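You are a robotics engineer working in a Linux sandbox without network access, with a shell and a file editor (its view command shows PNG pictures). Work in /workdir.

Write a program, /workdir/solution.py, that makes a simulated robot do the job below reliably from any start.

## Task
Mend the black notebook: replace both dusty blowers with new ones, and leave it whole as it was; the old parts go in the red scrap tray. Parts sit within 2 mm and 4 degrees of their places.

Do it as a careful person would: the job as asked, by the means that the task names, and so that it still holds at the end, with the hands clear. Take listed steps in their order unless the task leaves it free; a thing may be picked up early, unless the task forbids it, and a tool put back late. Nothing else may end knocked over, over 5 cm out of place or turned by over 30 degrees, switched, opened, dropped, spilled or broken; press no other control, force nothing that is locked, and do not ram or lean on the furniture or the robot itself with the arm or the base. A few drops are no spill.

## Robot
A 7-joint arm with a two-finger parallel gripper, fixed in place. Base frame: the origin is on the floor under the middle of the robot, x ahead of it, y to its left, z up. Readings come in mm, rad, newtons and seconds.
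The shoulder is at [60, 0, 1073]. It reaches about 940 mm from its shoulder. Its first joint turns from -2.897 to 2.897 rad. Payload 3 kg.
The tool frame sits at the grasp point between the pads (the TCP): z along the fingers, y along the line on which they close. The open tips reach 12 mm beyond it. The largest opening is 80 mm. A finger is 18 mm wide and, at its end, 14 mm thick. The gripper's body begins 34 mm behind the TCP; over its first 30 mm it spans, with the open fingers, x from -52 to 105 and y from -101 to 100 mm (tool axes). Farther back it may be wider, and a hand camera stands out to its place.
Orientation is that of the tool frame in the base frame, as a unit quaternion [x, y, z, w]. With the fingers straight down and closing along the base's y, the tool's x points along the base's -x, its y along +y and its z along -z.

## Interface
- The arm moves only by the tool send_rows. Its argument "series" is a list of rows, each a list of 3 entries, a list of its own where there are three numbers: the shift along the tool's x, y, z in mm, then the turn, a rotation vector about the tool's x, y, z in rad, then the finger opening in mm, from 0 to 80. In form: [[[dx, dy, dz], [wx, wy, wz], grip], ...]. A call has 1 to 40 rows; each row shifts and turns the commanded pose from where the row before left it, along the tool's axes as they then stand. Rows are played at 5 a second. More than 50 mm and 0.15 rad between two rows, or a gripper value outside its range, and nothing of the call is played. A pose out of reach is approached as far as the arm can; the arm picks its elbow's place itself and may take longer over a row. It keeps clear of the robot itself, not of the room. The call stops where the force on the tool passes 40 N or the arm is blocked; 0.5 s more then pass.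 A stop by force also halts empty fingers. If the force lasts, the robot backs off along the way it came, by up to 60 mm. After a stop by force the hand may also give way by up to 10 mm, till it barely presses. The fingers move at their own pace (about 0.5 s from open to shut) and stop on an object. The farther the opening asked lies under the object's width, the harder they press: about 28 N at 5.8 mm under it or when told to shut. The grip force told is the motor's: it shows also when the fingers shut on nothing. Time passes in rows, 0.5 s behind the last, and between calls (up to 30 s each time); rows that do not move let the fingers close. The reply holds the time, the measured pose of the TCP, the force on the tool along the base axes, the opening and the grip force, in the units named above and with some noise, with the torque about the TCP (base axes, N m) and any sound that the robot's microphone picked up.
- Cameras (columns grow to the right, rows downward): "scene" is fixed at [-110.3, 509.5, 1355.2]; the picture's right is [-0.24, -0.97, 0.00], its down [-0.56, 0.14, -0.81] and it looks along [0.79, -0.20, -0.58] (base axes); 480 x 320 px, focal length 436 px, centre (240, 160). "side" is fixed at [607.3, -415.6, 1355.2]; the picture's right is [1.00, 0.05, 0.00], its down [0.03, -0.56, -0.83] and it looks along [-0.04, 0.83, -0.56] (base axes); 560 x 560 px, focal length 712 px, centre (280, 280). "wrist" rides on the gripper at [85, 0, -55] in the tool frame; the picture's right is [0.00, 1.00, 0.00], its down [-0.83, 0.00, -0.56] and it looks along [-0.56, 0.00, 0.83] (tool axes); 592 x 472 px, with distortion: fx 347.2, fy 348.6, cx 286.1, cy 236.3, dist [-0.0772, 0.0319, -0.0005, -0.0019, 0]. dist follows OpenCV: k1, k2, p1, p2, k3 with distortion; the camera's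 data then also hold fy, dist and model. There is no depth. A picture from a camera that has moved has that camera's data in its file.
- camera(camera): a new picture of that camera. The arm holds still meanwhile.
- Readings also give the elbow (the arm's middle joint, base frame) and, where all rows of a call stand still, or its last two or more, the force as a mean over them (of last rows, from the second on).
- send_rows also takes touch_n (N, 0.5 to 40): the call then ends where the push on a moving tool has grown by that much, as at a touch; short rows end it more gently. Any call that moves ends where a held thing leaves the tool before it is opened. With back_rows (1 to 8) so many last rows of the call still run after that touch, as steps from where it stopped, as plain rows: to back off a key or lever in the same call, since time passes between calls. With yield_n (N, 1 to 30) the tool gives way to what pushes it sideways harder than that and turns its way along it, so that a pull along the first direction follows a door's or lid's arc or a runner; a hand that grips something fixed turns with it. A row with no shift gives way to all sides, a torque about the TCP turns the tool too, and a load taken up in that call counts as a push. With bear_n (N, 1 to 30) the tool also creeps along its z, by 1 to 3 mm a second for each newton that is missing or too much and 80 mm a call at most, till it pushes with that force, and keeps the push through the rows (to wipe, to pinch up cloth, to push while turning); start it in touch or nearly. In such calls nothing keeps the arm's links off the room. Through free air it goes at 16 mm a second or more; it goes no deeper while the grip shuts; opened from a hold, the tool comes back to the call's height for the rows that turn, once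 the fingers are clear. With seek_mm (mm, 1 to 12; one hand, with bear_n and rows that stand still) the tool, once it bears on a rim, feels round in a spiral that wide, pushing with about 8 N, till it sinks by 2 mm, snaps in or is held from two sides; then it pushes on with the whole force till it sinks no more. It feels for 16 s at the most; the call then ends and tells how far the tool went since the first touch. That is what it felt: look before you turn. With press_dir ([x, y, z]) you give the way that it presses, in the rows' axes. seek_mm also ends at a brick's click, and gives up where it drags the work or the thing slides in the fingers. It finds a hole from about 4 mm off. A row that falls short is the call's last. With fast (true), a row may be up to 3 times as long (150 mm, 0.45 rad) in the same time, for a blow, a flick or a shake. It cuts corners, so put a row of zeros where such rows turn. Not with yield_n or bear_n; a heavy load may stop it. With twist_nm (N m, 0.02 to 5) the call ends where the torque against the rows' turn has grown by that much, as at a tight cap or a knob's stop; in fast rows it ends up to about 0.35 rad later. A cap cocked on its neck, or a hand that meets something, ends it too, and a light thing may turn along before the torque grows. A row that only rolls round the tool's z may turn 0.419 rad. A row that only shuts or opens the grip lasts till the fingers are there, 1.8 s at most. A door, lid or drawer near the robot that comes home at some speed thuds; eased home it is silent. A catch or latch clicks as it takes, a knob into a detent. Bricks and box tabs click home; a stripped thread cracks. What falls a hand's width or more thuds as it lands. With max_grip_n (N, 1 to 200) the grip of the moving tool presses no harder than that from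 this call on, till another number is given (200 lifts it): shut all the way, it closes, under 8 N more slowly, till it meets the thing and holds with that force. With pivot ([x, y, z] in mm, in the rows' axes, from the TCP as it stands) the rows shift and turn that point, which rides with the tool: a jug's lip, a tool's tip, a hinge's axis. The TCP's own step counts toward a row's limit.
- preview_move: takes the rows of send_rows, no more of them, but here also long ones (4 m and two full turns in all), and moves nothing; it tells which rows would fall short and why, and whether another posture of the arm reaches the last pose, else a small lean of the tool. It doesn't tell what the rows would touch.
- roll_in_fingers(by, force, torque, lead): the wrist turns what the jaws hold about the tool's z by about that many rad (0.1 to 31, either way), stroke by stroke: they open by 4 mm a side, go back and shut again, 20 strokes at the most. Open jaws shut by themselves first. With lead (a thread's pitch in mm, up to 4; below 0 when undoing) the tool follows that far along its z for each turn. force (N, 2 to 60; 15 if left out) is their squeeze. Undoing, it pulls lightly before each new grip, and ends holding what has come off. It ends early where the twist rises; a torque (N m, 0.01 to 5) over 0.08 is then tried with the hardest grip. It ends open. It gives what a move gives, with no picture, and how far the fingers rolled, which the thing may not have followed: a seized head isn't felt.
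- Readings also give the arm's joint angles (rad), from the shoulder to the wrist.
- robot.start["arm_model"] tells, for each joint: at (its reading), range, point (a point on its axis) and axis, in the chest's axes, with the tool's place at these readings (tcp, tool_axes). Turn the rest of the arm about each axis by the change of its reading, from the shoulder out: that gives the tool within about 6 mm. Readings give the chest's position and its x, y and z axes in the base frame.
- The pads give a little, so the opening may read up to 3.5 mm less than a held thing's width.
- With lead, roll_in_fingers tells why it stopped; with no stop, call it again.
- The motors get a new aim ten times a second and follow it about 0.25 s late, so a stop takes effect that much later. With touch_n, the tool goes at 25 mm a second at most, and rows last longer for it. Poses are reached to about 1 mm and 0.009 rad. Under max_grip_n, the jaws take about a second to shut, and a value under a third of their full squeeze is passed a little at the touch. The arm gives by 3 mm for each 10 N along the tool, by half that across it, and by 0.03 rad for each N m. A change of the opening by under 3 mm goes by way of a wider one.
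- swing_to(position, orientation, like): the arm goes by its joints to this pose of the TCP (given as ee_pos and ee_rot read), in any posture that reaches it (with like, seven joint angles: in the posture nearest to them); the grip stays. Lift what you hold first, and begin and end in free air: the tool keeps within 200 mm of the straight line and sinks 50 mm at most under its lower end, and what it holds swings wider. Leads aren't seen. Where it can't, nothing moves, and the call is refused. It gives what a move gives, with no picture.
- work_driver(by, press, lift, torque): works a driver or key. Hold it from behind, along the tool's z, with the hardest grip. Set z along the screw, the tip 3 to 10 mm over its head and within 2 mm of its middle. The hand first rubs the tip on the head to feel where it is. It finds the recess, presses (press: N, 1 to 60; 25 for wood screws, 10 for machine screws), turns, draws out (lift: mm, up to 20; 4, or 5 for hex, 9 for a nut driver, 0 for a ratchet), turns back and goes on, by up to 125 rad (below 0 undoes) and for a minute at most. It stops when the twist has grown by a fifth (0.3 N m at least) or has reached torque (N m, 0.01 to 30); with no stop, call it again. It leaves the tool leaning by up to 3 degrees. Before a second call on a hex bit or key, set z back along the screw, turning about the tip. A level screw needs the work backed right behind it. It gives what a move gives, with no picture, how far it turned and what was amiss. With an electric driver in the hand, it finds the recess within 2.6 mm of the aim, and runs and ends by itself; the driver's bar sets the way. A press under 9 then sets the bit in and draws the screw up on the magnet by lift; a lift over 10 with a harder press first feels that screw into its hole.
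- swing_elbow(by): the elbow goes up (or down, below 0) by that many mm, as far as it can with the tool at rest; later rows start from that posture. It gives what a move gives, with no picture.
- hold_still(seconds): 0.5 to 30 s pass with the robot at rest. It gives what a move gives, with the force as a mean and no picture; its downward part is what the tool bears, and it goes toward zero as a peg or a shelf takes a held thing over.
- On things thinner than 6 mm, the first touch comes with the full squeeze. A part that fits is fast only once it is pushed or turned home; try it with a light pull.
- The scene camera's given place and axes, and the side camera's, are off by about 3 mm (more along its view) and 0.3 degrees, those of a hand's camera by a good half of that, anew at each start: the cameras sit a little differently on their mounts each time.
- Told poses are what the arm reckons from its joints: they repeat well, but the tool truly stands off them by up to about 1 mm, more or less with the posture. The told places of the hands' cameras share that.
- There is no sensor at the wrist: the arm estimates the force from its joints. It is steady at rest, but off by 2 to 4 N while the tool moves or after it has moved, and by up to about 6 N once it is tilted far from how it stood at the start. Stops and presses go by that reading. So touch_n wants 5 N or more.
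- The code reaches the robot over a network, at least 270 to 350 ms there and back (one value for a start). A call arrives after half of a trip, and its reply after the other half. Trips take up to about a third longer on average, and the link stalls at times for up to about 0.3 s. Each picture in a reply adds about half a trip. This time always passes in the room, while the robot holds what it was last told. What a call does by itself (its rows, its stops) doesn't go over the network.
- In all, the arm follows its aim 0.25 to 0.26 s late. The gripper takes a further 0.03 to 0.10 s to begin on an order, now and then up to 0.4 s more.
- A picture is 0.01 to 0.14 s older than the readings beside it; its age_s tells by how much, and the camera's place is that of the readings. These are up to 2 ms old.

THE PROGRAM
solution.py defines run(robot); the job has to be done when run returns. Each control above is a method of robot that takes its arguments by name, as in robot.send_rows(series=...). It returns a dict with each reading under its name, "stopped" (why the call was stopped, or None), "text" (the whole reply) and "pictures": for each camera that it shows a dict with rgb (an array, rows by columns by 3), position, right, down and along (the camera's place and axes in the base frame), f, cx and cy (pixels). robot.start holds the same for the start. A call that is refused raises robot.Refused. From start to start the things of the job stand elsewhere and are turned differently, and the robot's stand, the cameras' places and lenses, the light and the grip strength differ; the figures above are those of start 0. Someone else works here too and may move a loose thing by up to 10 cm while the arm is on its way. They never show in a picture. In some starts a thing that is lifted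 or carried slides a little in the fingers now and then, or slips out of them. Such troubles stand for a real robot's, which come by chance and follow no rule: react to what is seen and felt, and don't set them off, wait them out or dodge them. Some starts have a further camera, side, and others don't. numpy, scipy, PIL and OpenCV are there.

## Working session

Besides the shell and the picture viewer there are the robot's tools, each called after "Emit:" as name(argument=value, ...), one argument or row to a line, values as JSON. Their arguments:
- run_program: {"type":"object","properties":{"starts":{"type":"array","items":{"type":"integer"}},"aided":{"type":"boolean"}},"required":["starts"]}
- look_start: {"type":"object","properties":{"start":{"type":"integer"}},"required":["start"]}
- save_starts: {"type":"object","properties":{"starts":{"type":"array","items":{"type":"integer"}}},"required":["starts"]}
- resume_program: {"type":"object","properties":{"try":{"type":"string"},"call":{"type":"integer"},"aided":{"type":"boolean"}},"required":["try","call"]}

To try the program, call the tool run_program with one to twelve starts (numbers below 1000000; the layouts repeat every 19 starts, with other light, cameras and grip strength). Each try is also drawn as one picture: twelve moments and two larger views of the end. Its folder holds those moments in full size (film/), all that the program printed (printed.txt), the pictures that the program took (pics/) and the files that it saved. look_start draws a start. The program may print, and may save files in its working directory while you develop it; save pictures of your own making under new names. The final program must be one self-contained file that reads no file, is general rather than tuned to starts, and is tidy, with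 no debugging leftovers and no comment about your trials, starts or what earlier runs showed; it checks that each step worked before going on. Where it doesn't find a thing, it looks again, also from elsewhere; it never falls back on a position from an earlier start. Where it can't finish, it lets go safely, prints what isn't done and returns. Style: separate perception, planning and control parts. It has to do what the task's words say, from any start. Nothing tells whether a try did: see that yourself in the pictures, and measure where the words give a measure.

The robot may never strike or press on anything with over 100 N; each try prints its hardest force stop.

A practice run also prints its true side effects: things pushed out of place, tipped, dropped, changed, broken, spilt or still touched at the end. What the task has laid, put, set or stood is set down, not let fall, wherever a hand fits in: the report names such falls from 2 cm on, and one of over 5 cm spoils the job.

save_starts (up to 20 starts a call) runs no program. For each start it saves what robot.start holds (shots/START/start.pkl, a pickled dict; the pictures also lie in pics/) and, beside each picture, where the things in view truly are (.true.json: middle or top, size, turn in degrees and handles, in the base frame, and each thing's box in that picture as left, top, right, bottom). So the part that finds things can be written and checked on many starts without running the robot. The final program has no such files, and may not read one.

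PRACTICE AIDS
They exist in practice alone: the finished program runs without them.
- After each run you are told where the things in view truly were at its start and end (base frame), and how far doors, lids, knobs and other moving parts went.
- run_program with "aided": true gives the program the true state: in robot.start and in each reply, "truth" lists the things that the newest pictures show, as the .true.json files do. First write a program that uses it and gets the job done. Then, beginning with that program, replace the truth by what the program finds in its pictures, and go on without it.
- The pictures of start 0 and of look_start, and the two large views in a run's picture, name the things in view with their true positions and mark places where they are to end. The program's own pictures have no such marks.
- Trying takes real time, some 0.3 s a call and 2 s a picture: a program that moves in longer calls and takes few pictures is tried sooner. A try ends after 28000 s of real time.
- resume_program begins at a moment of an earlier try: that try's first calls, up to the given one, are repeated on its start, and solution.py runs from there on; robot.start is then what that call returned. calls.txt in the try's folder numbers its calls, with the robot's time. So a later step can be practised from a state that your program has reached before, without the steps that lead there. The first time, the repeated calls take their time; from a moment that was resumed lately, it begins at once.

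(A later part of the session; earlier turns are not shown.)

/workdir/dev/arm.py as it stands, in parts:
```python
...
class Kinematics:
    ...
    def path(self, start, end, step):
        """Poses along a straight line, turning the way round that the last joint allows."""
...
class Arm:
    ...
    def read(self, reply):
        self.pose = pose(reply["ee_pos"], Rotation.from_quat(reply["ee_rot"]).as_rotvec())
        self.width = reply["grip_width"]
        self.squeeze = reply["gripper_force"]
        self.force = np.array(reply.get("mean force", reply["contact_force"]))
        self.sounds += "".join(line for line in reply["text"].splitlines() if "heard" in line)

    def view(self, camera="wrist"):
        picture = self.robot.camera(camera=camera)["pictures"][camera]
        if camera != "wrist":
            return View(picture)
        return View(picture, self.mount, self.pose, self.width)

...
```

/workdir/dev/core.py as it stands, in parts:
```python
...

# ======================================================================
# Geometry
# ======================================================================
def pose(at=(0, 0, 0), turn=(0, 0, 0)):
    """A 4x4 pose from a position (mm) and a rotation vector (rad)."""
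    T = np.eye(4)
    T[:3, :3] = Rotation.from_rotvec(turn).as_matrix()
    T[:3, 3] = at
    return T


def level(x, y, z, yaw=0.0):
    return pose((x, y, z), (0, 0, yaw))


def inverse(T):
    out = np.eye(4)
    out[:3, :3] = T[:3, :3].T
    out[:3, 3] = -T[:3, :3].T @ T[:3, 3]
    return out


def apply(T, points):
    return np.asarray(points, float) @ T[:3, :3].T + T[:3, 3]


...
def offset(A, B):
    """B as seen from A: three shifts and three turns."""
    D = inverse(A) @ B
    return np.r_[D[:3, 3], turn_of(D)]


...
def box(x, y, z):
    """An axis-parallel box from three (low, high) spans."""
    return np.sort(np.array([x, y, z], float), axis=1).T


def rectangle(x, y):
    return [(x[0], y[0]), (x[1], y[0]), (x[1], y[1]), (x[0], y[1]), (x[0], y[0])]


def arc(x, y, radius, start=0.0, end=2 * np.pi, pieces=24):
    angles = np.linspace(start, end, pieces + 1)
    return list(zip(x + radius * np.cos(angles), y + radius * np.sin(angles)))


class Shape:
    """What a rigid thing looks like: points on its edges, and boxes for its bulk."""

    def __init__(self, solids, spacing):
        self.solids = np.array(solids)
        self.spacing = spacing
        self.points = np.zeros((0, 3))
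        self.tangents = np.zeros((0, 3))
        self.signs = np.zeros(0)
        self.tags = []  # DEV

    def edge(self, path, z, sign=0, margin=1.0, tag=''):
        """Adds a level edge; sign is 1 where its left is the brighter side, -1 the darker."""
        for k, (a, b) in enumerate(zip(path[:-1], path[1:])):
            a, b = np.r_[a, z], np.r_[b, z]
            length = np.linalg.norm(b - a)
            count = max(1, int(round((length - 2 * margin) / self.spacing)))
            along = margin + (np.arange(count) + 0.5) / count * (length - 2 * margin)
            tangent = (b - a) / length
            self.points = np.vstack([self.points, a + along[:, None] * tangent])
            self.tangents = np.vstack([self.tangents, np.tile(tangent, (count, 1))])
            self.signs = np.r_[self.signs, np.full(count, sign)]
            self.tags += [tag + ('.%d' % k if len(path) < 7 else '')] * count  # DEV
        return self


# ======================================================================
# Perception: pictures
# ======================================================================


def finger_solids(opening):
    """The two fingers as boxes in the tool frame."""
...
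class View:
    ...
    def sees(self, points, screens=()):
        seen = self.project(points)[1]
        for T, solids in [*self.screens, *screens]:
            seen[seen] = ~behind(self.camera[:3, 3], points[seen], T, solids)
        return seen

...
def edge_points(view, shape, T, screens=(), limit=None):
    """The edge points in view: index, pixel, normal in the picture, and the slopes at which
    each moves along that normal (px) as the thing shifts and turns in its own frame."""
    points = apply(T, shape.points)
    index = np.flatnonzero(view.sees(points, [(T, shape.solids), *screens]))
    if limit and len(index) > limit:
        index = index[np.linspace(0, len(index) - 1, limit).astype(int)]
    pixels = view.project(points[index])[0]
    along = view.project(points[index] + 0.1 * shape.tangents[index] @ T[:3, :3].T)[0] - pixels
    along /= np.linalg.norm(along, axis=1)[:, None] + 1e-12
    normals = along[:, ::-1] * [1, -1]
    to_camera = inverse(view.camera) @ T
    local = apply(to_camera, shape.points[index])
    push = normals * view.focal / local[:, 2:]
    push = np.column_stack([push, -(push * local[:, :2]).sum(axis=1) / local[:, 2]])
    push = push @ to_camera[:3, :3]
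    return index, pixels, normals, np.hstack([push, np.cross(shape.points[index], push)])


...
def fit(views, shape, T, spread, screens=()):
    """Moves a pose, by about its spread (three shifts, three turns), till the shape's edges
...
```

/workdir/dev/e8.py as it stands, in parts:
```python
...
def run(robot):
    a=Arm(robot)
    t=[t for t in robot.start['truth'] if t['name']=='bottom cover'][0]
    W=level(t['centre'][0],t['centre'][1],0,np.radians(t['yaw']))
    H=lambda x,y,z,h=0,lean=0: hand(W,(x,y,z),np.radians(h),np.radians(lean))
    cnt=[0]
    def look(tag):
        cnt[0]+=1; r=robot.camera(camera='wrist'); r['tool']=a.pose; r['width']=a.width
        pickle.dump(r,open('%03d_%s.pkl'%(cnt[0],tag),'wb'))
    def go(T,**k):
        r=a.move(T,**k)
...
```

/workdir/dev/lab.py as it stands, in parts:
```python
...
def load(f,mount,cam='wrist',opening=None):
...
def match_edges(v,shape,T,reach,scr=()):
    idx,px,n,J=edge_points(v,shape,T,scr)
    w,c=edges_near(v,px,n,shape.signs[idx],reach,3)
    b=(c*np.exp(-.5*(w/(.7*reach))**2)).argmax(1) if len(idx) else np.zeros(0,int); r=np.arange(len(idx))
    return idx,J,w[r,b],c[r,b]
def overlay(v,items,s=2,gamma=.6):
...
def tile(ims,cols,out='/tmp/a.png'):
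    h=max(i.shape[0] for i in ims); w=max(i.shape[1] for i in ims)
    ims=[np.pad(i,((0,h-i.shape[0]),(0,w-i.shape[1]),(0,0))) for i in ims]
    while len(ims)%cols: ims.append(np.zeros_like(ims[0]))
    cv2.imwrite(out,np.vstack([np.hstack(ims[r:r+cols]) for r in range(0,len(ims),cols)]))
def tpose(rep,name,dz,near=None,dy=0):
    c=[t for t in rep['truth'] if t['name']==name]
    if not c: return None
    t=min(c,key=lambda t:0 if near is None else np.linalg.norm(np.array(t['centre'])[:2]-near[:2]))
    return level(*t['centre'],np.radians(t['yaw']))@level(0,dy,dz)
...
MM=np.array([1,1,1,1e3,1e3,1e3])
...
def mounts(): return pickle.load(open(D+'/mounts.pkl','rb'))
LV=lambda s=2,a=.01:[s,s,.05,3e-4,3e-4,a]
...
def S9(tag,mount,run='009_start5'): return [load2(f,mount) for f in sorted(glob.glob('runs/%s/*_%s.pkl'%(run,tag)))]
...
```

View /tmp/a.png

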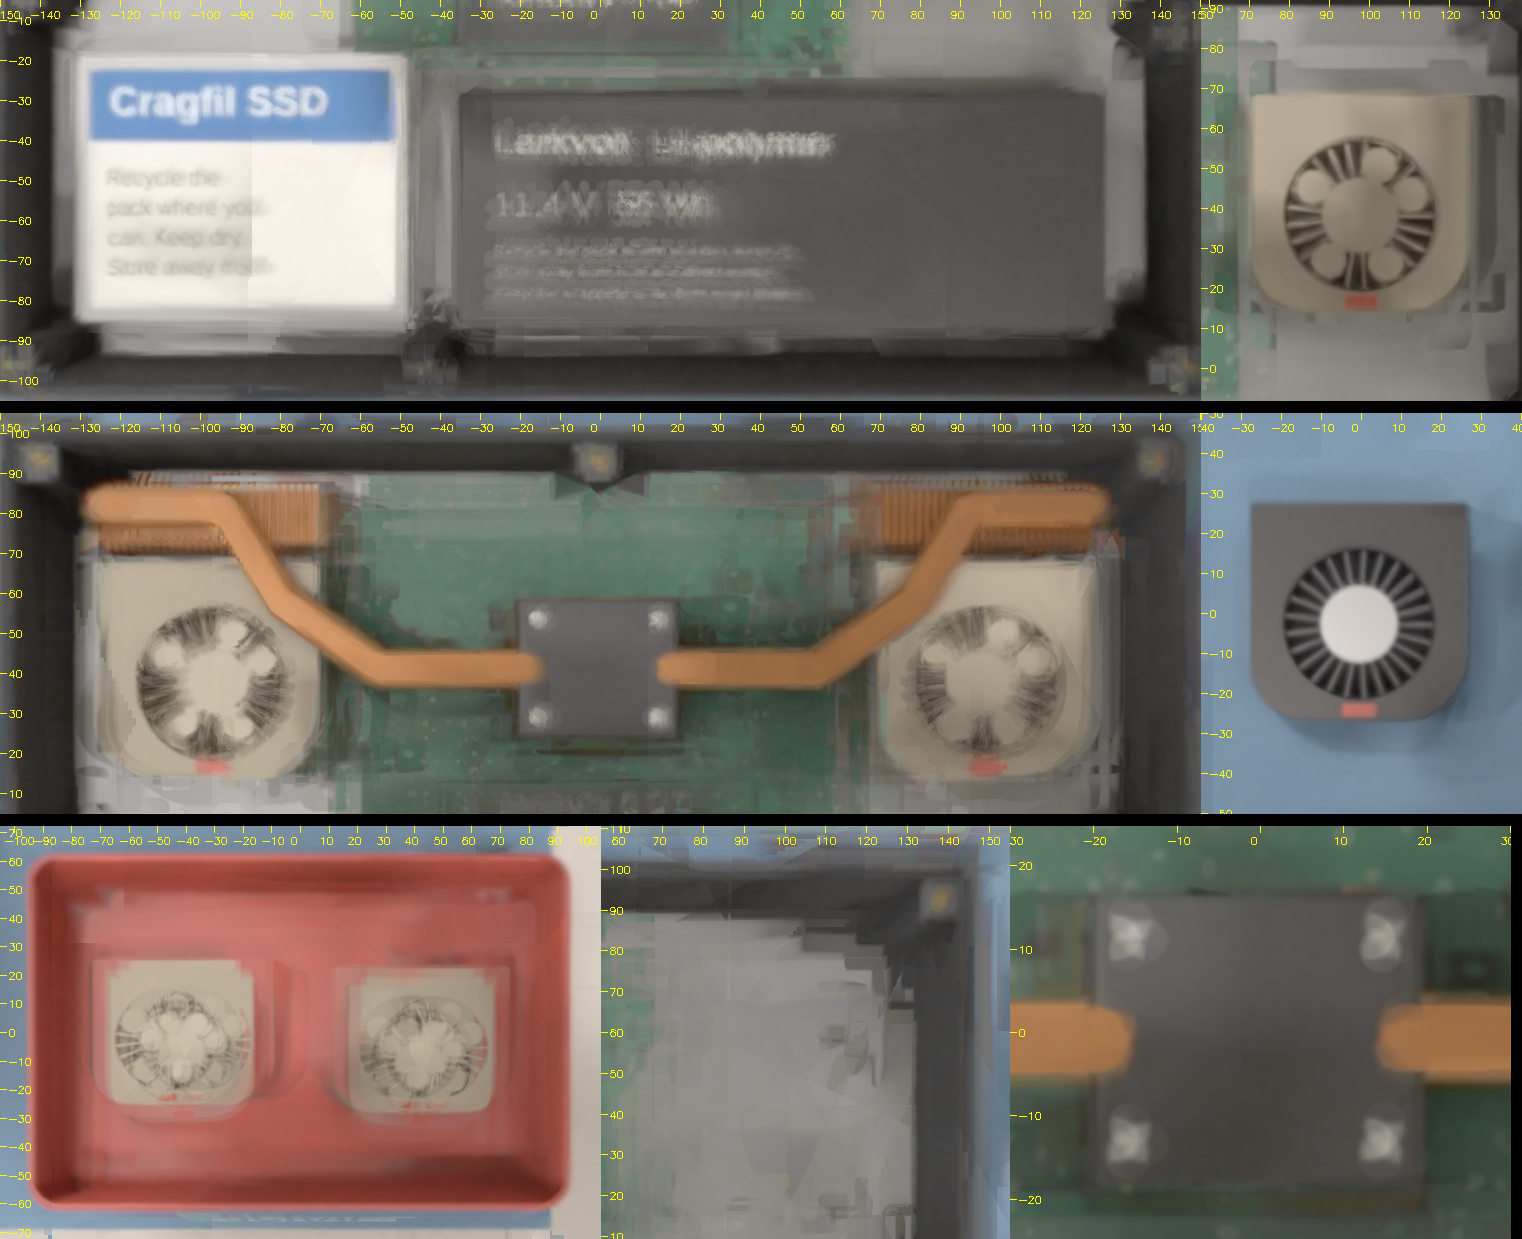

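```bash
cd /workdir && python3 - <<'E'
s=open('dev/core.py').read()
a=s.index('class Shape'); b=s.index('# ======================================================================\n# Perception: pictures')
s=s[:a]+'''class Shape:
    """What a rigid thing looks like: points on its edges, and boxes for its bulk."""

    def __init__(self, solids, spacing):
        self.solids = np.array(solids)
        self.spacing = spacing
        self.points, self.tangents = np.zeros((0, 3)), np.zeros((0, 3))
        self.signs, self.sides = np.zeros(0), np.zeros(0)
        self.tags = []  # DEV

    def edge(self, path, z, sign=0, side=0, margin=0.0, tag=''):
        """Adds a level edge. Its sign is 1 where its left is the brighter side and -1 where the
        darker; its side is 1 where it shows only from its left and -1 only from its right."""
        for a, b in zip(path[:-1], path[1:]):
            a, b = np.r_[a, z], np.r_[b, z]
            length = np.linalg.norm(b - a)
            count = max(1, int(round((length - 2 * margin) / self.spacing + 1e-3)))
            along = margin + (np.arange(count) + 0.5) / count * (length - 2 * margin)
            tangent = (b - a) / length
            self.points = np.vstack([self.points, a + along[:, None] * tangent])
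            self.tangents = np.vstack([self.tangents, np.tile(tangent, (count, 1))])
            self.signs = np.r_[self.signs, np.full(count, sign)]
            self.sides = np.r_[self.sides, np.full(count, side)]
            self.tags += [tag] * count  # DEV

    def block(self, path, z, sign=0, margin=0.0, tag=''):
        """Adds the silhouette of an upright block with a counter-clockwise outline."""
        self.edge(path, z[0], sign, -1, margin, tag + '_')
        self.edge(path, z[1], sign, 1, margin, tag)


'''+s[b:]
s=s.replace('''    index = np.flatnonzero(view.sees(points, [(T, shape.solids), *screens]))
''','''    to_camera = inverse(view.camera) @ T
    facing = np.cross(shape.tangents, inverse(to_camera)[:3, 3] - shape.points)[:, 2]
    index = np.flatnonzero((facing * shape.sides >= 0)
                           & view.sees(points, [(T, shape.solids), *screens]))
''').replace('''    to_camera = inverse(view.camera) @ T
    local = apply(to_camera, shape.points[index])''','''    local = apply(to_camera, shape.points[index])''')
open('dev/core.py','w').write(s)
E
cat > dev/pf.py <<'E'
from lab import *
def pfit(build,P,scenes,spread,fixed=(),iters=5,loose=(.25,.25,.25,.002,.002,.002),reach0=4):
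    """scenes: list of [views, T, screens]; joint GN over params + scene poses + small per-view offsets"""
    names=[k for k in P if k not in fixed]; P0=dict(P)
    off={}
    for it in range(iters):
        sh=build(P); dP=[]
        for k in names:
            q=dict(P); q[k]+=1e-5; s2=build(q); dP.append((s2.points-sh.points)/1e-5 if len(s2.points)==len(sh.points) else 0*sh.points)
        dP=np.array(dP); reach=reach0 if it<2 else 2.0
        nv=sum(len(s[0]) for s in scenes); n=len(names); size=n+6*len(scenes)+6*nv; blocks=[]; k=0
        for si,(vs,T,scr) in enumerate(scenes):
            for v in vs:
                o=off.setdefault(id(v)+si,np.zeros(6))
                idx,J,w,c=match_edges(v,sh,T@pose(o[:3],o[3:]),reach,scr)
                if len(idx):
                    cols=np.r_[np.arange(n),n+6*si+np.arange(6),n+6*len(scenes)+6*k+np.arange(6)]
                    blocks.append((cols,np.c_[np.einsum('pij,ij->ip',dP[:,idx],J[:,:3]),J,J],w,c,np.array(sh.tags)[idx]))
                k+=1
        firm=np.r_[np.full(n,1/2.**2),np.tile(1/np.array(spread)**2,len(scenes)),np.tile(20/np.array(loose)**2,nv)]
        gone=np.r_[[P[k]-P0[k] for k in names],np.zeros(6*len(scenes)),np.concatenate([off[id(v)+si] for si,s in enumerate(scenes) for v in s[0]])]
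        x=np.zeros(size)
        for width in (reach,reach/2,1,1):
            H=np.diag(firm); g=-firm*gone
            for cols,A,w,c,_ in blocks:
                W=c/(1+((w-A@x[cols])/width)**2)**2; H[np.ix_(cols,cols)]+=A.T@(W[:,None]*A); g[cols]+=A.T@(W*w)
            x=np.linalg.solve(H,g)
        for j,kk in enumerate(names): P[kk]+=x[j]
        k=0
        for si,s in enumerate(scenes):
            d=x[n+6*si:n+6*si+6]; s[1]=s[1]@pose(d[:3],d[3:])
            for v in s[0]: off[id(v)+si]=off[id(v)+si]+x[n+6*len(scenes)+6*k:][:6]; k+=1
    sd=np.sqrt(np.diag(np.linalg.inv(H)))[:n]
    print(' '.join('%s=%.2f%s'%(k,P[k],'?' if s>.15 else '') for k,s in zip(names,sd)))
    tg=np.concatenate([b[4] for b in blocks]); q=np.concatenate([b[3]*np.exp(-.5*(b[2]-b[1]@x[b[0]])**2) for b in blocks])
    print(' '.join('%s:%.2f'%(t,q[tg==t].mean()) for t in sorted(set(tg))))
    return build(P)
class NS:
    def __init__(s,d): s.__dict__=d
def mirror(path,sx,sy=1,c=(0,0)):
    p=[(c[0]+sx*x,c[1]+sy*y) for x,y in path]; return p if sx*sy>0 else p[::-1]
M,TC=pickle.load(open('dev/m9.pkl','rb'))
E
cat > dev/m6.py <<'E'
from pf import *
def case(P):
    p=NS(P)
    sol=[box((-145,145),(-100,100),(-28,-18)),box((-145,145),(97,100),(-18,0)),box((-145,145),(-100,-97),(-18,0)),box((142,145),(-100,100),(-18,0)),box((-145,-142),(-100,100),(-18,0)),
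         box((-130,-48),(-85,-19),(-18,-10)),box((-34,124),(-86,-29),(-18,-11.5))]
    s=Shape(sol,2.5)
    s.edge(rectangle((-p.rx,p.rx),(-p.ry,p.ry)),p.rz,sign=-1,side=1,margin=2,tag='rim')
    s.edge(rectangle((-p.ix,p.ix),(-p.iy,p.iy)),p.iz,sign=1,side=-1,margin=12,tag='rimin')
    s.edge(rectangle((-p.fx,p.fx),(-p.fy,p.fy)),p.fz,sign=1,side=1,margin=12,tag='floor')
    s.block([(p.px,p.py0),(p.px,p.py1),(-p.px,p.py1),(-p.px,-15)],(p.fz,p.pz),margin=1,tag='pcb')
    s.edge(rectangle((p.sx0,p.sx1),(p.sy0,p.sy1)),p.sz,sign=1,margin=1,tag='ssd')
    s.edge(rectangle((p.bx0,p.bx1),(p.by0,p.by1)),p.sz,sign=-1,margin=1,tag='band')
    s.block(rectangle((p.ax0,p.ax1),(p.ay0,p.ay1)),(p.fz,p.az),sign=-1,margin=2,tag='bat')
    s.block(rectangle((-p.mx,p.mx),(p.my0,p.my1)),(p.pz,p.mz),sign=-1,margin=1,tag='ram')
    s.edge(rectangle((-p.cx,p.cx),(p.cy0,p.cy1)),p.cz,sign=1,margin=1,tag='chip')
    for k in (-1,1):
        s.edge(rectangle((k*p.seatx-p.ux,k*p.seatx+p.ux),(p.uy0,p.uy1)),p.uz,sign=1,side=1,margin=1,tag='plug')
        for sx in (-1,1):
            for sy in (-1,1):
                o,i,e=p.ko,p.ki,p.ke
                s.block(mirror([(o,e),(o,o),(e,o)],sx,sy,(k*p.seatx,p.seaty)),(p.fz,p.kz),sign=-1,margin=1,tag='bro')
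                s.block(mirror([(e,i),(i-2,i)],sx,sy,(k*p.seatx,p.seaty)),(p.fz,p.kz),sign=-1,margin=.5,tag='bri')
                s.block(mirror([(i,i-2),(i,e)],sx,sy,(k*p.seatx,p.seaty)),(p.fz,p.kz),sign=-1,margin=.5,tag='bri')
    return s
P=dict(rx=145,ry=100,rz=0,ix=142,iy=97,iz=0,fx=142,fy=97,fz=-18,px=64,py0=-20.5,py1=87.5,pz=-16.5,sx0=-130.5,sx1=-48.5,sy0=-85.5,sy1=-18.5,sz=-9.5,bx0=-127.5,bx1=-51.5,by0=-40,by1=-22.5,
 ax0=-34.5,ax1=124.5,ay0=-86,ay1=-28.5,az=-11,mx=33,my0=-16.5,my1=10.5,mz=-13.5,cx=10,cy0=33,cy1=51,cz=-14.5,seatx=98,seaty=42,ux=4,uy0=9,uy1=14,uz=-15,ko=29.7,ki=27.5,ke=18.7,kz=-14)
sc=[[S9('D',M),TC@level(.55,0,0),()]]
sh=pfit(case,P,sc,LV(2),fixed=('seaty',),iters=6)
print(offset(TC,sc[0][1])*MM); pickle.dump(sc[0][1],open('dev/case9.pkl','wb'))
tile([overlay(sc[0][0][k],[(sh,sc[0][1])],1.6) for k in (1,4,8,14)],2)
E
time python3 dev/m6.py
```

```text
rx=145.17 ry=100.16 rz=0.14 ix=142.14 iy=97.14? iz=-0.02? fx=141.95 fy=96.97 fz=-17.28 px=64.06 py0=-20.66? py1=87.03 pz=-15.96 sx0=-131.59 sx1=-48.57 sy0=-85.48 sy1=-18.57 sz=-11.07 bx0=-128.24 bx1=-52.19 by0=-40.17 by1=-22.18 ax0=-34.75 ax1=124.83 ay0=-85.89 ay1=-28.25 az=-7.05 mx=34.10 my0=-17.07 my1=11.11 mz=-13.58 cx=10.98 cy0=33.00 cy1=50.95 cz=-14.31 seatx=98.04 ux=3.88 uy0=9.11 uy1=13.85 uz=-14.59? ko=29.37 ki=27.40 ke=18.11? kz=-13.41
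band:0.91 bat:0.53 bat_:0.94 bri:0.37 bri_:0.92 bro:0.92 bro_:0.96 chip:0.95 floor:0.80 pcb:0.94 pcb_:0.95 plug:0.96 ram:0.60 ram_:0.83 rim:0.81 rimin:0.82 ssd:0.87
[ 0.33 -0.35  0.01  1.17  0.31 -1.9 ]
real	0m3.351s
user	0m4.076s
sys	0m0.151s
```

View /tmp/a.png

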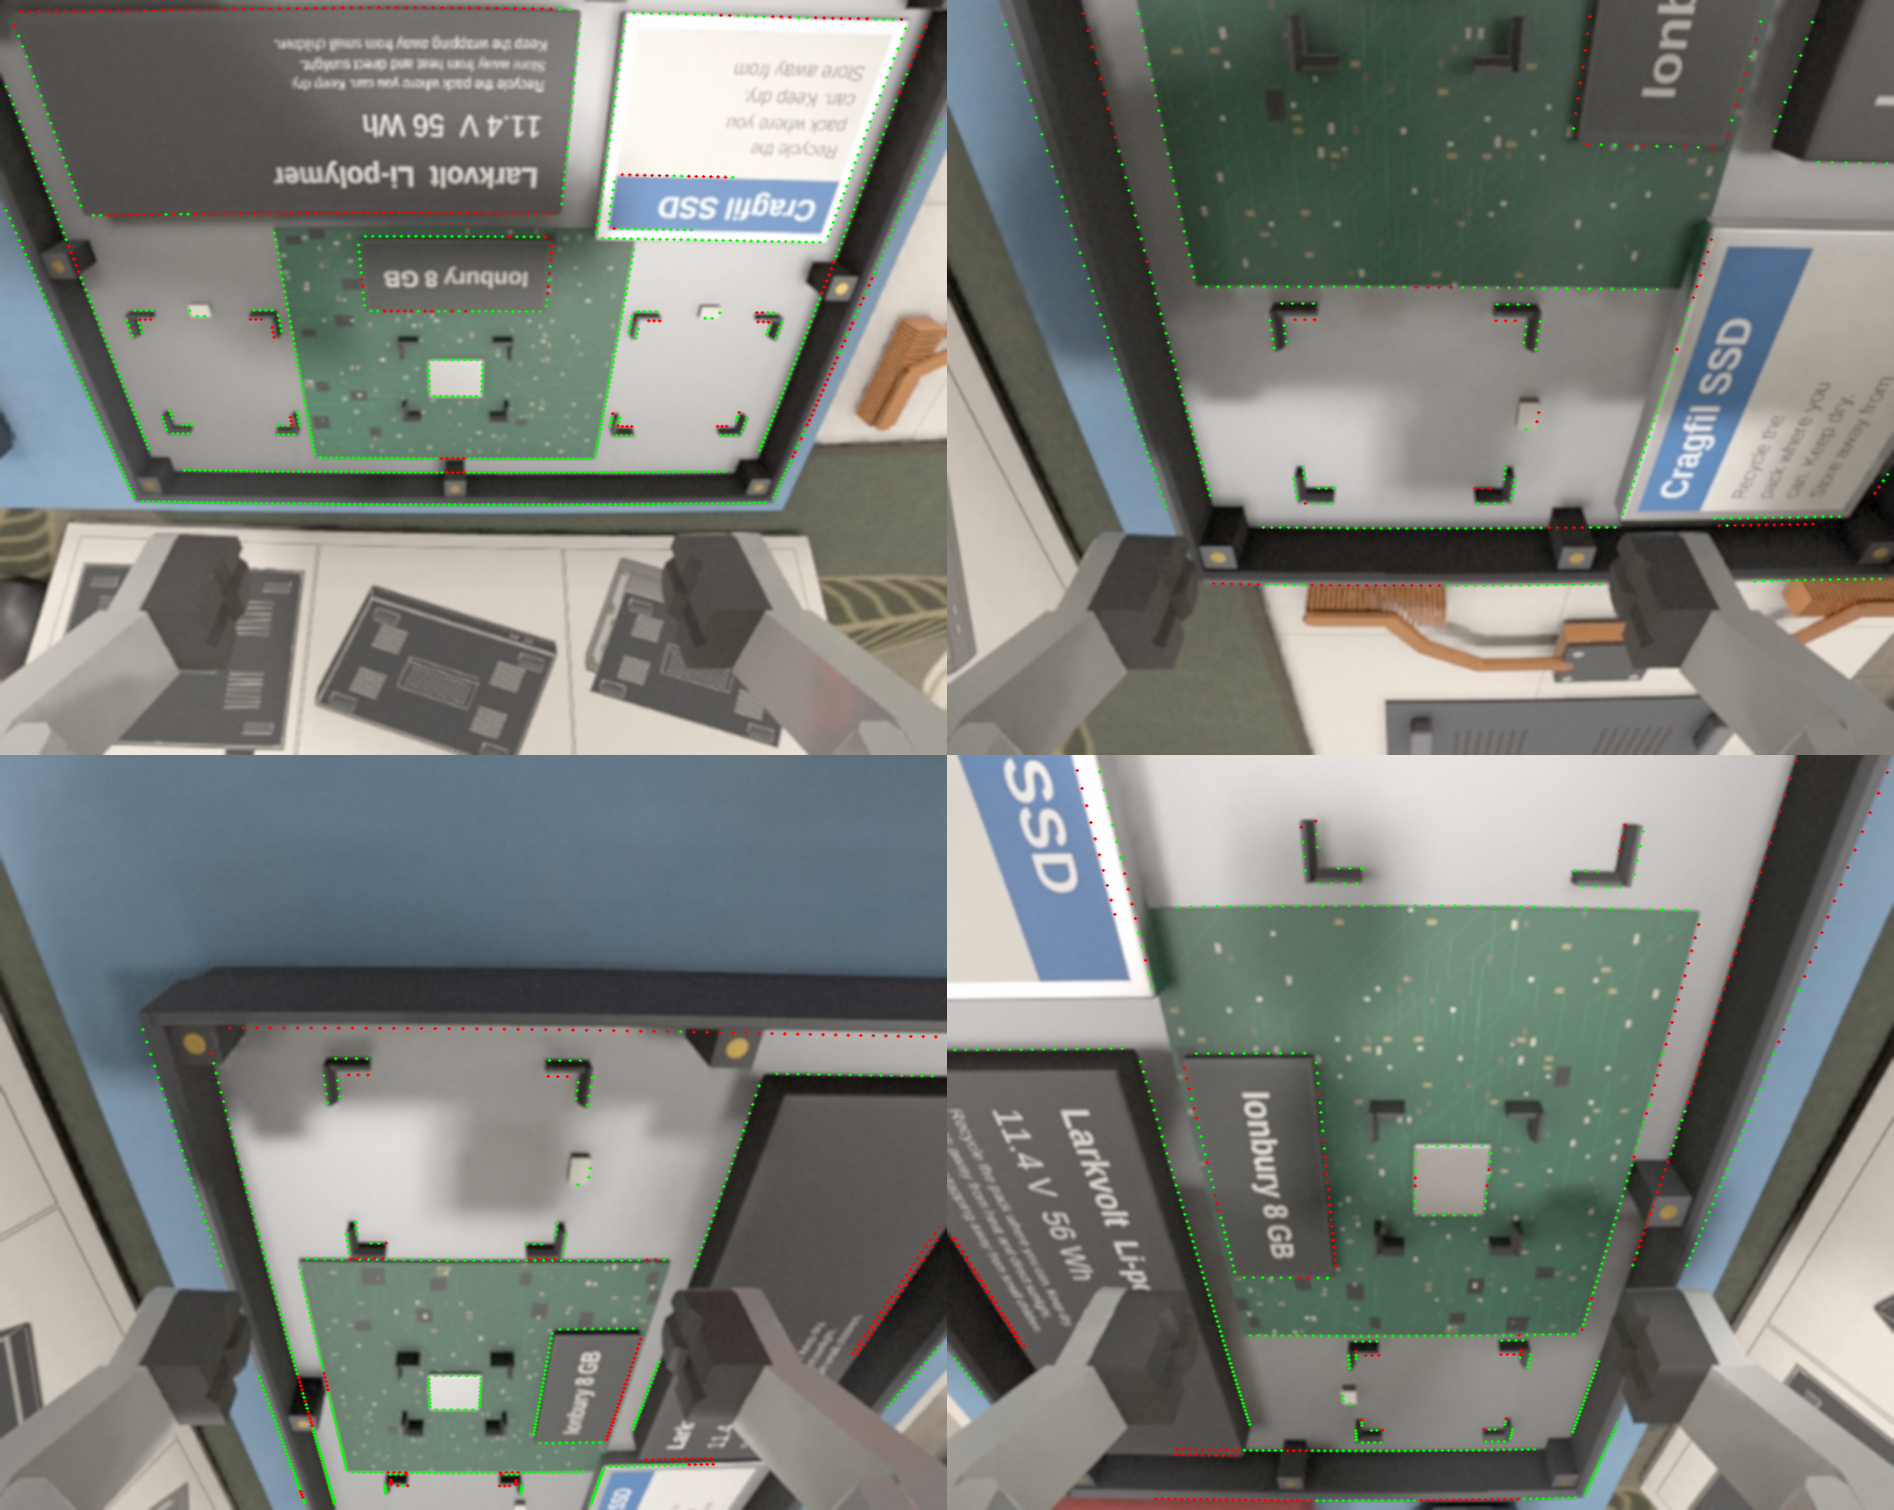

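```bash
cd /workdir && sed -i "s/fixed=('seaty',),iters=6/iters=6/; /tag='bri')/s/s.block(\(.*\),(p.fz,p.kz),sign=-1,/s.edge(\1,p.fz,sign=-1,side=-1,/; s/az=-11/az=-8/" dev/m6.py && python3 dev/m6.py && cat > dev/m7.py <<'E'
from pf import *
CS=pickle.load(open('dev/case9.pkl','rb'))
def blower(P):
    p=NS(P); s=Shape([box((-27,27),(-10,27),(-11,0)),box((-10,10),(-27,0),(-11,0)),box((-22,22),(-22,0),(-11,0))],1.5)
    s.solids=s.solids*[.97,.97,1]
    w,r=p.w,p.r
    out=[(w,r-w),(w,w),(-w,w)]+arc(r-w,r-w,r,np.pi,1.5*np.pi,10)+arc(w-r,r-w,r,1.5*np.pi,2*np.pi,10)
    s.edge(out,0,side=1,tag='far'); s.edge(out,p.zn,side=-1,tag='near'); s.edge(out,p.zb,side=-1,tag='base')
    s.edge(arc(0,p.cy,p.ri,pieces=64),p.zi,sign=-1,tag='intake')
    s.edge(arc(0,p.cy,p.rh,pieces=32),p.zh,sign=1,tag='hub')
    s.edge(rectangle((-p.mx,p.mx),(p.my0,p.my1)),p.mz,margin=.5,tag='mark')
    return s
PB=dict(w=27,r=17,zn=0,zb=-11,cy=-3,ri=18.6,zi=0,rh=9.5,zh=0,mx=4,my0=-26,my1=-23,mz=0)
C=S9('C',M); N=S9('N',M)
SP=[1,1,1,.01,.01,.01]
sc=[[C[:4],CS@level(-98,42,-7),()],[C[4:],CS@level(98,42,-7),()]]
sd=pfit(blower,dict(PB),sc,SP); [print(offset(CS,s[1])*MM) for s in sc]
ims=[overlay(C[k],[(sd,sc[k//4][1])],1.5) for k in (1,4)]
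sc=[[N,CS@level(240,60,-12),()],[N[3:],CS@level(340,60,-12),()]]
sn=pfit(blower,dict(PB),sc,SP); [print(offset(CS,s[1])*MM) for s in sc]
ims+=[overlay(N[k],[(sn,sc[0][1])],1.5) for k in (0,)]
def pipe(P):
    p=NS(P); s=Shape([box((-20,20),(-16,16),(-9,-.3))],1.5)
    for k in (-1,1):
        s.edge(mirror([(p.px,7),(p.px,p.py),(-p.px,p.py),(-p.px,7)],k,k),0,sign=-1,side=1,margin=1,tag='platefar')
        s.edge(mirror([(p.px,7),(p.px,p.py),(-p.px,p.py),(-p.px,7)],k,k),p.pn,side=-1,margin=1,tag='platenear')
        s.edge(mirror([(p.px,7),(p.px,p.py),(-p.px,p.py),(-p.px,7)],k,k),p.pb,side=-1,margin=1,tag='platebase')
        for j in (-1,1): s.edge(arc(k*p.sx,j*p.sy,p.sr,pieces=10),p.sz,sign=1,tag='screw')
        mid=np.array([(22,0),(p.x1,0),(p.x2,p.y2),(p.x3,p.y3),(121,p.y3)],float)
        for a,b in zip(mid[:-1],mid[1:]):
            n=(b-a)[::-1]*[-1,1]/np.linalg.norm(b-a)*p.hw
            for e in ([a-n,b-n],[b+n,a+n]): s.edge(mirror(e,k),p.tz,margin=2,tag='tube')
        s.block(mirror([(86,p.fy1),(p.fx0,p.fy1),(p.fx0,p.fy0),(80,p.fy0)],k),(p.fz0,p.fz1),margin=1,tag='finA')
        s.block(mirror([(98,p.fy0),(p.fx1,p.fy0),(p.fx1,35)],k),(p.fz0,p.fz1),margin=1,tag='finB')
    return s
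PP=dict(px=21,py=17,pn=0,pb=-3,sx=15.5,sy=12,sr=2.4,sz=.5,x1=55,x2=79,y2=17,x3=93.5,y3=39.5,hw=4.4,tz=1.5,fx0=71,fx1=125,fy0=30,fy1=44,fz0=-11,fz1=0)
B=S9('B',M); Pv=S9('P',M)
sc=[[B,CS@level(0,42,-6.5),()],[Pv,level(-101-14,499,731,-np.pi/2)@pose(turn=(.05,0,0)),()]]
sc[1][1]=fit(Pv,pipe(PP),sc[1][1],[2,2,2,.04,.01,.01])
sp=pfit(pipe,PP,sc,[1,1,2,.03,.01,.01],iters=7); [print(offset(CS,s[1])*MM) for s in sc]
ims+=[overlay(v,[(sp,T)],1.5) for v,T in ((B[1],sc[0][1]),(B[4],sc[0][1]),(Pv[4],sc[1][1]))]
tile(ims,2)
E
time python3 dev/m7.py
```

```text
rx=145.17 ry=100.16 rz=0.15 ix=142.11 iy=97.08 iz=-1.13? fx=141.95 fy=96.98 fz=-17.28 px=64.06 py0=-20.75? py1=87.06 pz=-15.97 sx0=-131.61 sx1=-48.53 sy0=-85.44 sy1=-18.51 sz=-10.96 bx0=-128.18 bx1=-52.17 by0=-40.14 by1=-22.14 ax0=-34.75 ax1=124.81 ay0=-85.85 ay1=-28.24 az=-7.00 mx=34.10 my0=-17.04 my1=11.13 mz=-13.57 cx=10.98 cy0=33.03 cy1=50.98 cz=-14.31 seatx=98.03 seaty=42.03 ux=3.88 uy0=9.14 uy1=13.87 uz=-14.59? ko=29.35 ki=27.35 ke=17.99? kz=-13.32
band:0.92 bat:0.53 bat_:0.94 bri:0.82 bro:0.92 bro_:0.94 chip:0.95 floor:0.80 pcb:0.94 pcb_:0.95 plug:0.96 ram:0.60 ram_:0.83 rim:0.81 rimin:0.85 ssd:0.85
[ 0.34 -0.38  0.    1.39  0.36 -1.87]
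w=26.96 r=15.95 zn=-0.36 zb=-11.23 cy=-3.00 ri=18.88 zi=-0.19 rh=9.50 zh=-0.54 mx=4.04 my0=-26.12 my1=-21.74 mz=-0.13
base:0.75 far:0.81 hub:0.71 intake:0.95 mark:0.72 near:0.84
[-98.27  41.32  -6.38  -0.14   3.25   1.27]
[97.83 41.78 -6.25  0.52  1.46  0.74]
w=26.99 r=15.63 zn=-0.25 zb=-11.12 cy=-3.01 ri=18.89 zi=-0.00 rh=9.68 zh=-0.37 mx=4.17 my0=-26.24 my1=-22.80 mz=0.01
base:0.59 far:0.92 hub:0.99 intake:0.90 mark:0.93 near:0.71
[239.52  61.08 -11.43  -1.75   0.17   1.85]
[339.53  61.42 -11.37   2.58  -0.37   3.37]
px=20.09 py=17.02 pn=-2.09 pb=-4.27 sx=15.00 sy=12.01 sr=2.32 sz=0.72 x1=55.05 x2=79.11 y2=17.06 x3=93.20 y3=40.13 hw=3.68 tz=0.39 fx0=71.00 fx1=124.45? fy0=31.59 fy1=45.36 fz0=-13.48 fz1=-2.30
finA:0.88 finA_:0.78 finB:0.85 finB_:0.47 platebase:0.52 platefar:0.56 platenear:0.72 screw:0.98 tube:0.85
[-0.46 41.63 -3.68  2.06  0.05  2.66]
[ -246.12   -45.85   -30.22    56.74   -55.82 -1562.66]
real	0m3.475s
user	0m3.784s
sys	0m0.119s
```

View /tmp/a.png

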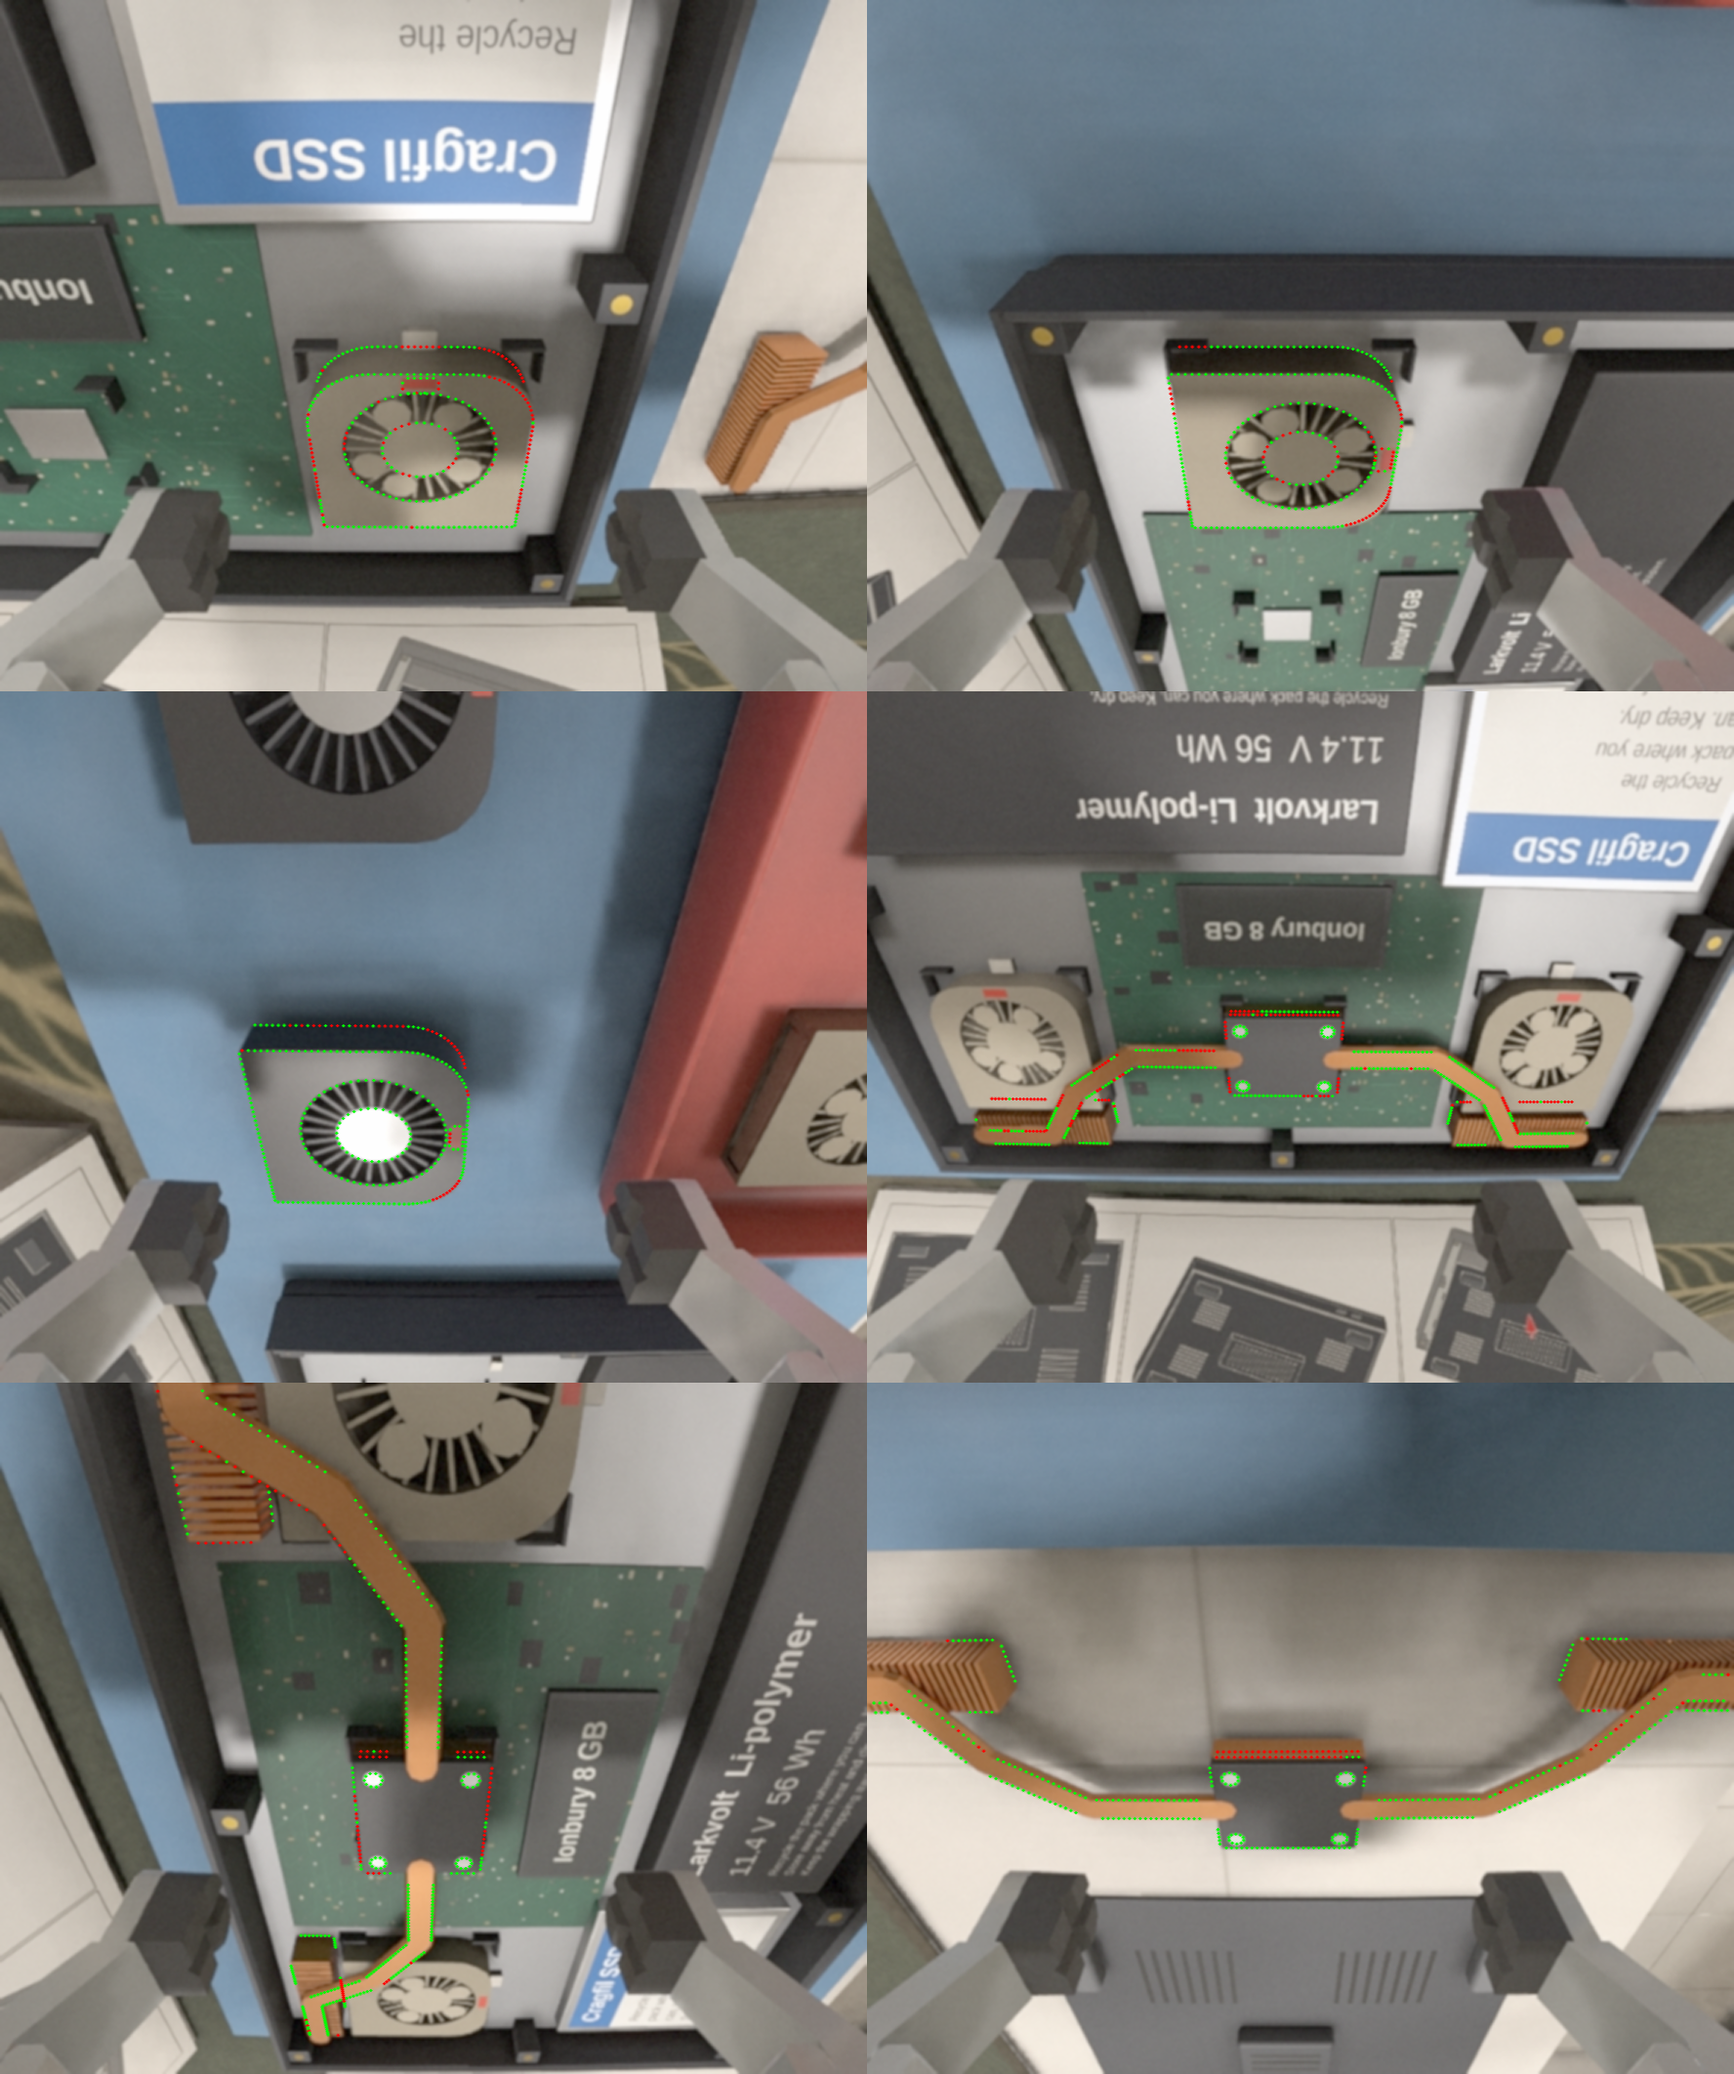

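```bash
cd /workdir && cat > dev/m8.py <<'E'
from pf import *
CS=pickle.load(open('dev/case9.pkl','rb'))
def rounded(x,y,r,n=6):
    p=arc(x-r,y-r,r,0,np.pi/2,n)+arc(r-x,y-r,r,np.pi/2,np.pi,n)+arc(r-x,r-y,r,np.pi,1.5*np.pi,n)+arc(x-r,r-y,r,1.5*np.pi,2*np.pi,n); return p+p[:1]
def tray(P):
    p=NS(P); s=Shape([box((-90,90),(-58,58),(-24,-20))],3)
    s.edge(rounded(p.x,p.y,p.r),0,side=1,tag='far'); s.edge(rounded(p.x,p.y,p.r),p.zb,side=-1,tag='base'); s.edge(rounded(p.ix,p.iy,p.ir),p.iz,tag='in')
    return s
Tr=S9('T',M); sc=[[Tr,CS@level(290,-75,-4),()]]
st=pfit(tray,dict(x=95,y=62.5,r=12,zb=-24,ix=92,iy=59.5,ir=9,iz=0),sc,[2,2,2,.001,.001,.01]); print(offset(CS,sc[0][1])*MM)
ims=[overlay(Tr[k],[(st,sc[0][1])],1.4) for k in (0,4)]
def cover(P):
    p=NS(P); s=Shape([box((-141.5,141.5),(-96.5,96.5),(-3,0)),box((-49,49),(-21,21),(0,9.5))],3)
    s.edge(rectangle((-p.x,p.x),(-p.y,p.y)),0,tag='out')
    s.edge(rectangle((-p.rx,p.rx),(-p.ry,p.ry)),p.rz0,side=-1,margin=5,tag='ridge0')
    s.edge(rectangle((-p.tx,p.tx),(-p.ty,p.ty)),p.tz,margin=5,side=-1,tag='ridgenear')
    s.edge(rectangle((-p.ux,p.ux),(-p.uy,p.uy)),p.uz,margin=5,side=1,tag='ridgefar')
    for x in np.arange(-42,43,7): s.edge(rectangle((x-p.sw,x+p.sw),(-p.sl,p.sl)),p.sz,margin=1,tag='stripe')
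    for sx in (-1,1):
        for sy in (-1,1):
            for y in np.arange(22,59,6): s.edge(mirror(rectangle((p.v0,p.v1),(y-p.vw,y+p.vw)),sx,sy),p.vz,margin=.7,tag='vent')
            s.edge(mirror(rectangle((p.f0,p.f1),(p.g0,p.g1)),sx,sy),p.fz,margin=3,tag='foot')
            s.edge(mirror(rectangle((p.h0,p.h1),(p.i0,p.i1)),sx,sy),0,side=-1,margin=3,tag='foot0')
    return s
A=S9('A',M); MO=mounts()
sc=[[A,TC,()]]
for n in (0,3,8):
    vs=[load(G(n,t),MO[n]) for t in ('10','58','59')]; T=tpose(vs[0].rep,'bottom cover',-3); sc.append([vs,fit(vs,COVER,T,[2,2,2,.003,.003,.01]),()])
    print(sc[-1][1][2,3])
sv=pfit(cover,dict(x=141.5,y=96.5,rx=50,ry=22,rz0=0,tx=49.3,ty=21.3,tz=9.3,ux=49.3,uy=21.3,uz=9.3,sw=1.6,sl=16,sz=10,v0=70,v1=110,vw=1,vz=0,f0=96,f1=128,g0=72,g1=84,fz=9,h0=96,h1=128,i0=72,i1=84),sc,[1,1,1,.003,.003,.01],reach0=3)
print(offset(TC,sc[0][1])*MM)
ims+=[overlay(v,[(sv,T)],1.4) for v,T in ((A[7],sc[0][1]),(sc[1][0][1],sc[1][1]))]
tile(ims,2)
E
time python3 dev/m8.py
```

```text
x=94.74 y=62.24 r=10.07? zb=-27.66? ix=92.32 iy=59.86 ir=8.19? iz=0.17
base:0.20 far:0.93 in:0.84
[289.6  -73.96  -3.59  -0.1   -1.42   1.36]
722.8802436868608
722.7561811431161
723.042470163509
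x=141.57 y=96.54 rx=48.74 ry=20.70 rz0=-3.31? tx=49.10 ty=21.19? tz=8.74? ux=50.08 uy=21.80 uz=9.55 sw=1.52 sl=16.08 sz=10.20 v0=69.95 v1=110.07 vw=1.10 vz=0.21 f0=95.54 f1=128.31 g0=72.58 g1=83.31 fz=9.17 h0=96.62 h1=128.58? i0=73.11 i1=85.14
foot:0.88 foot0:0.75 out:0.97 ridge0:0.56 ridgefar:0.61 ridgenear:0.49 stripe:0.69 vent:0.85
[ 0.    0.02 -0.16  1.83  0.36  0.08]
real	0m3.412s
user	0m4.494s
sys	0m0.100s
```

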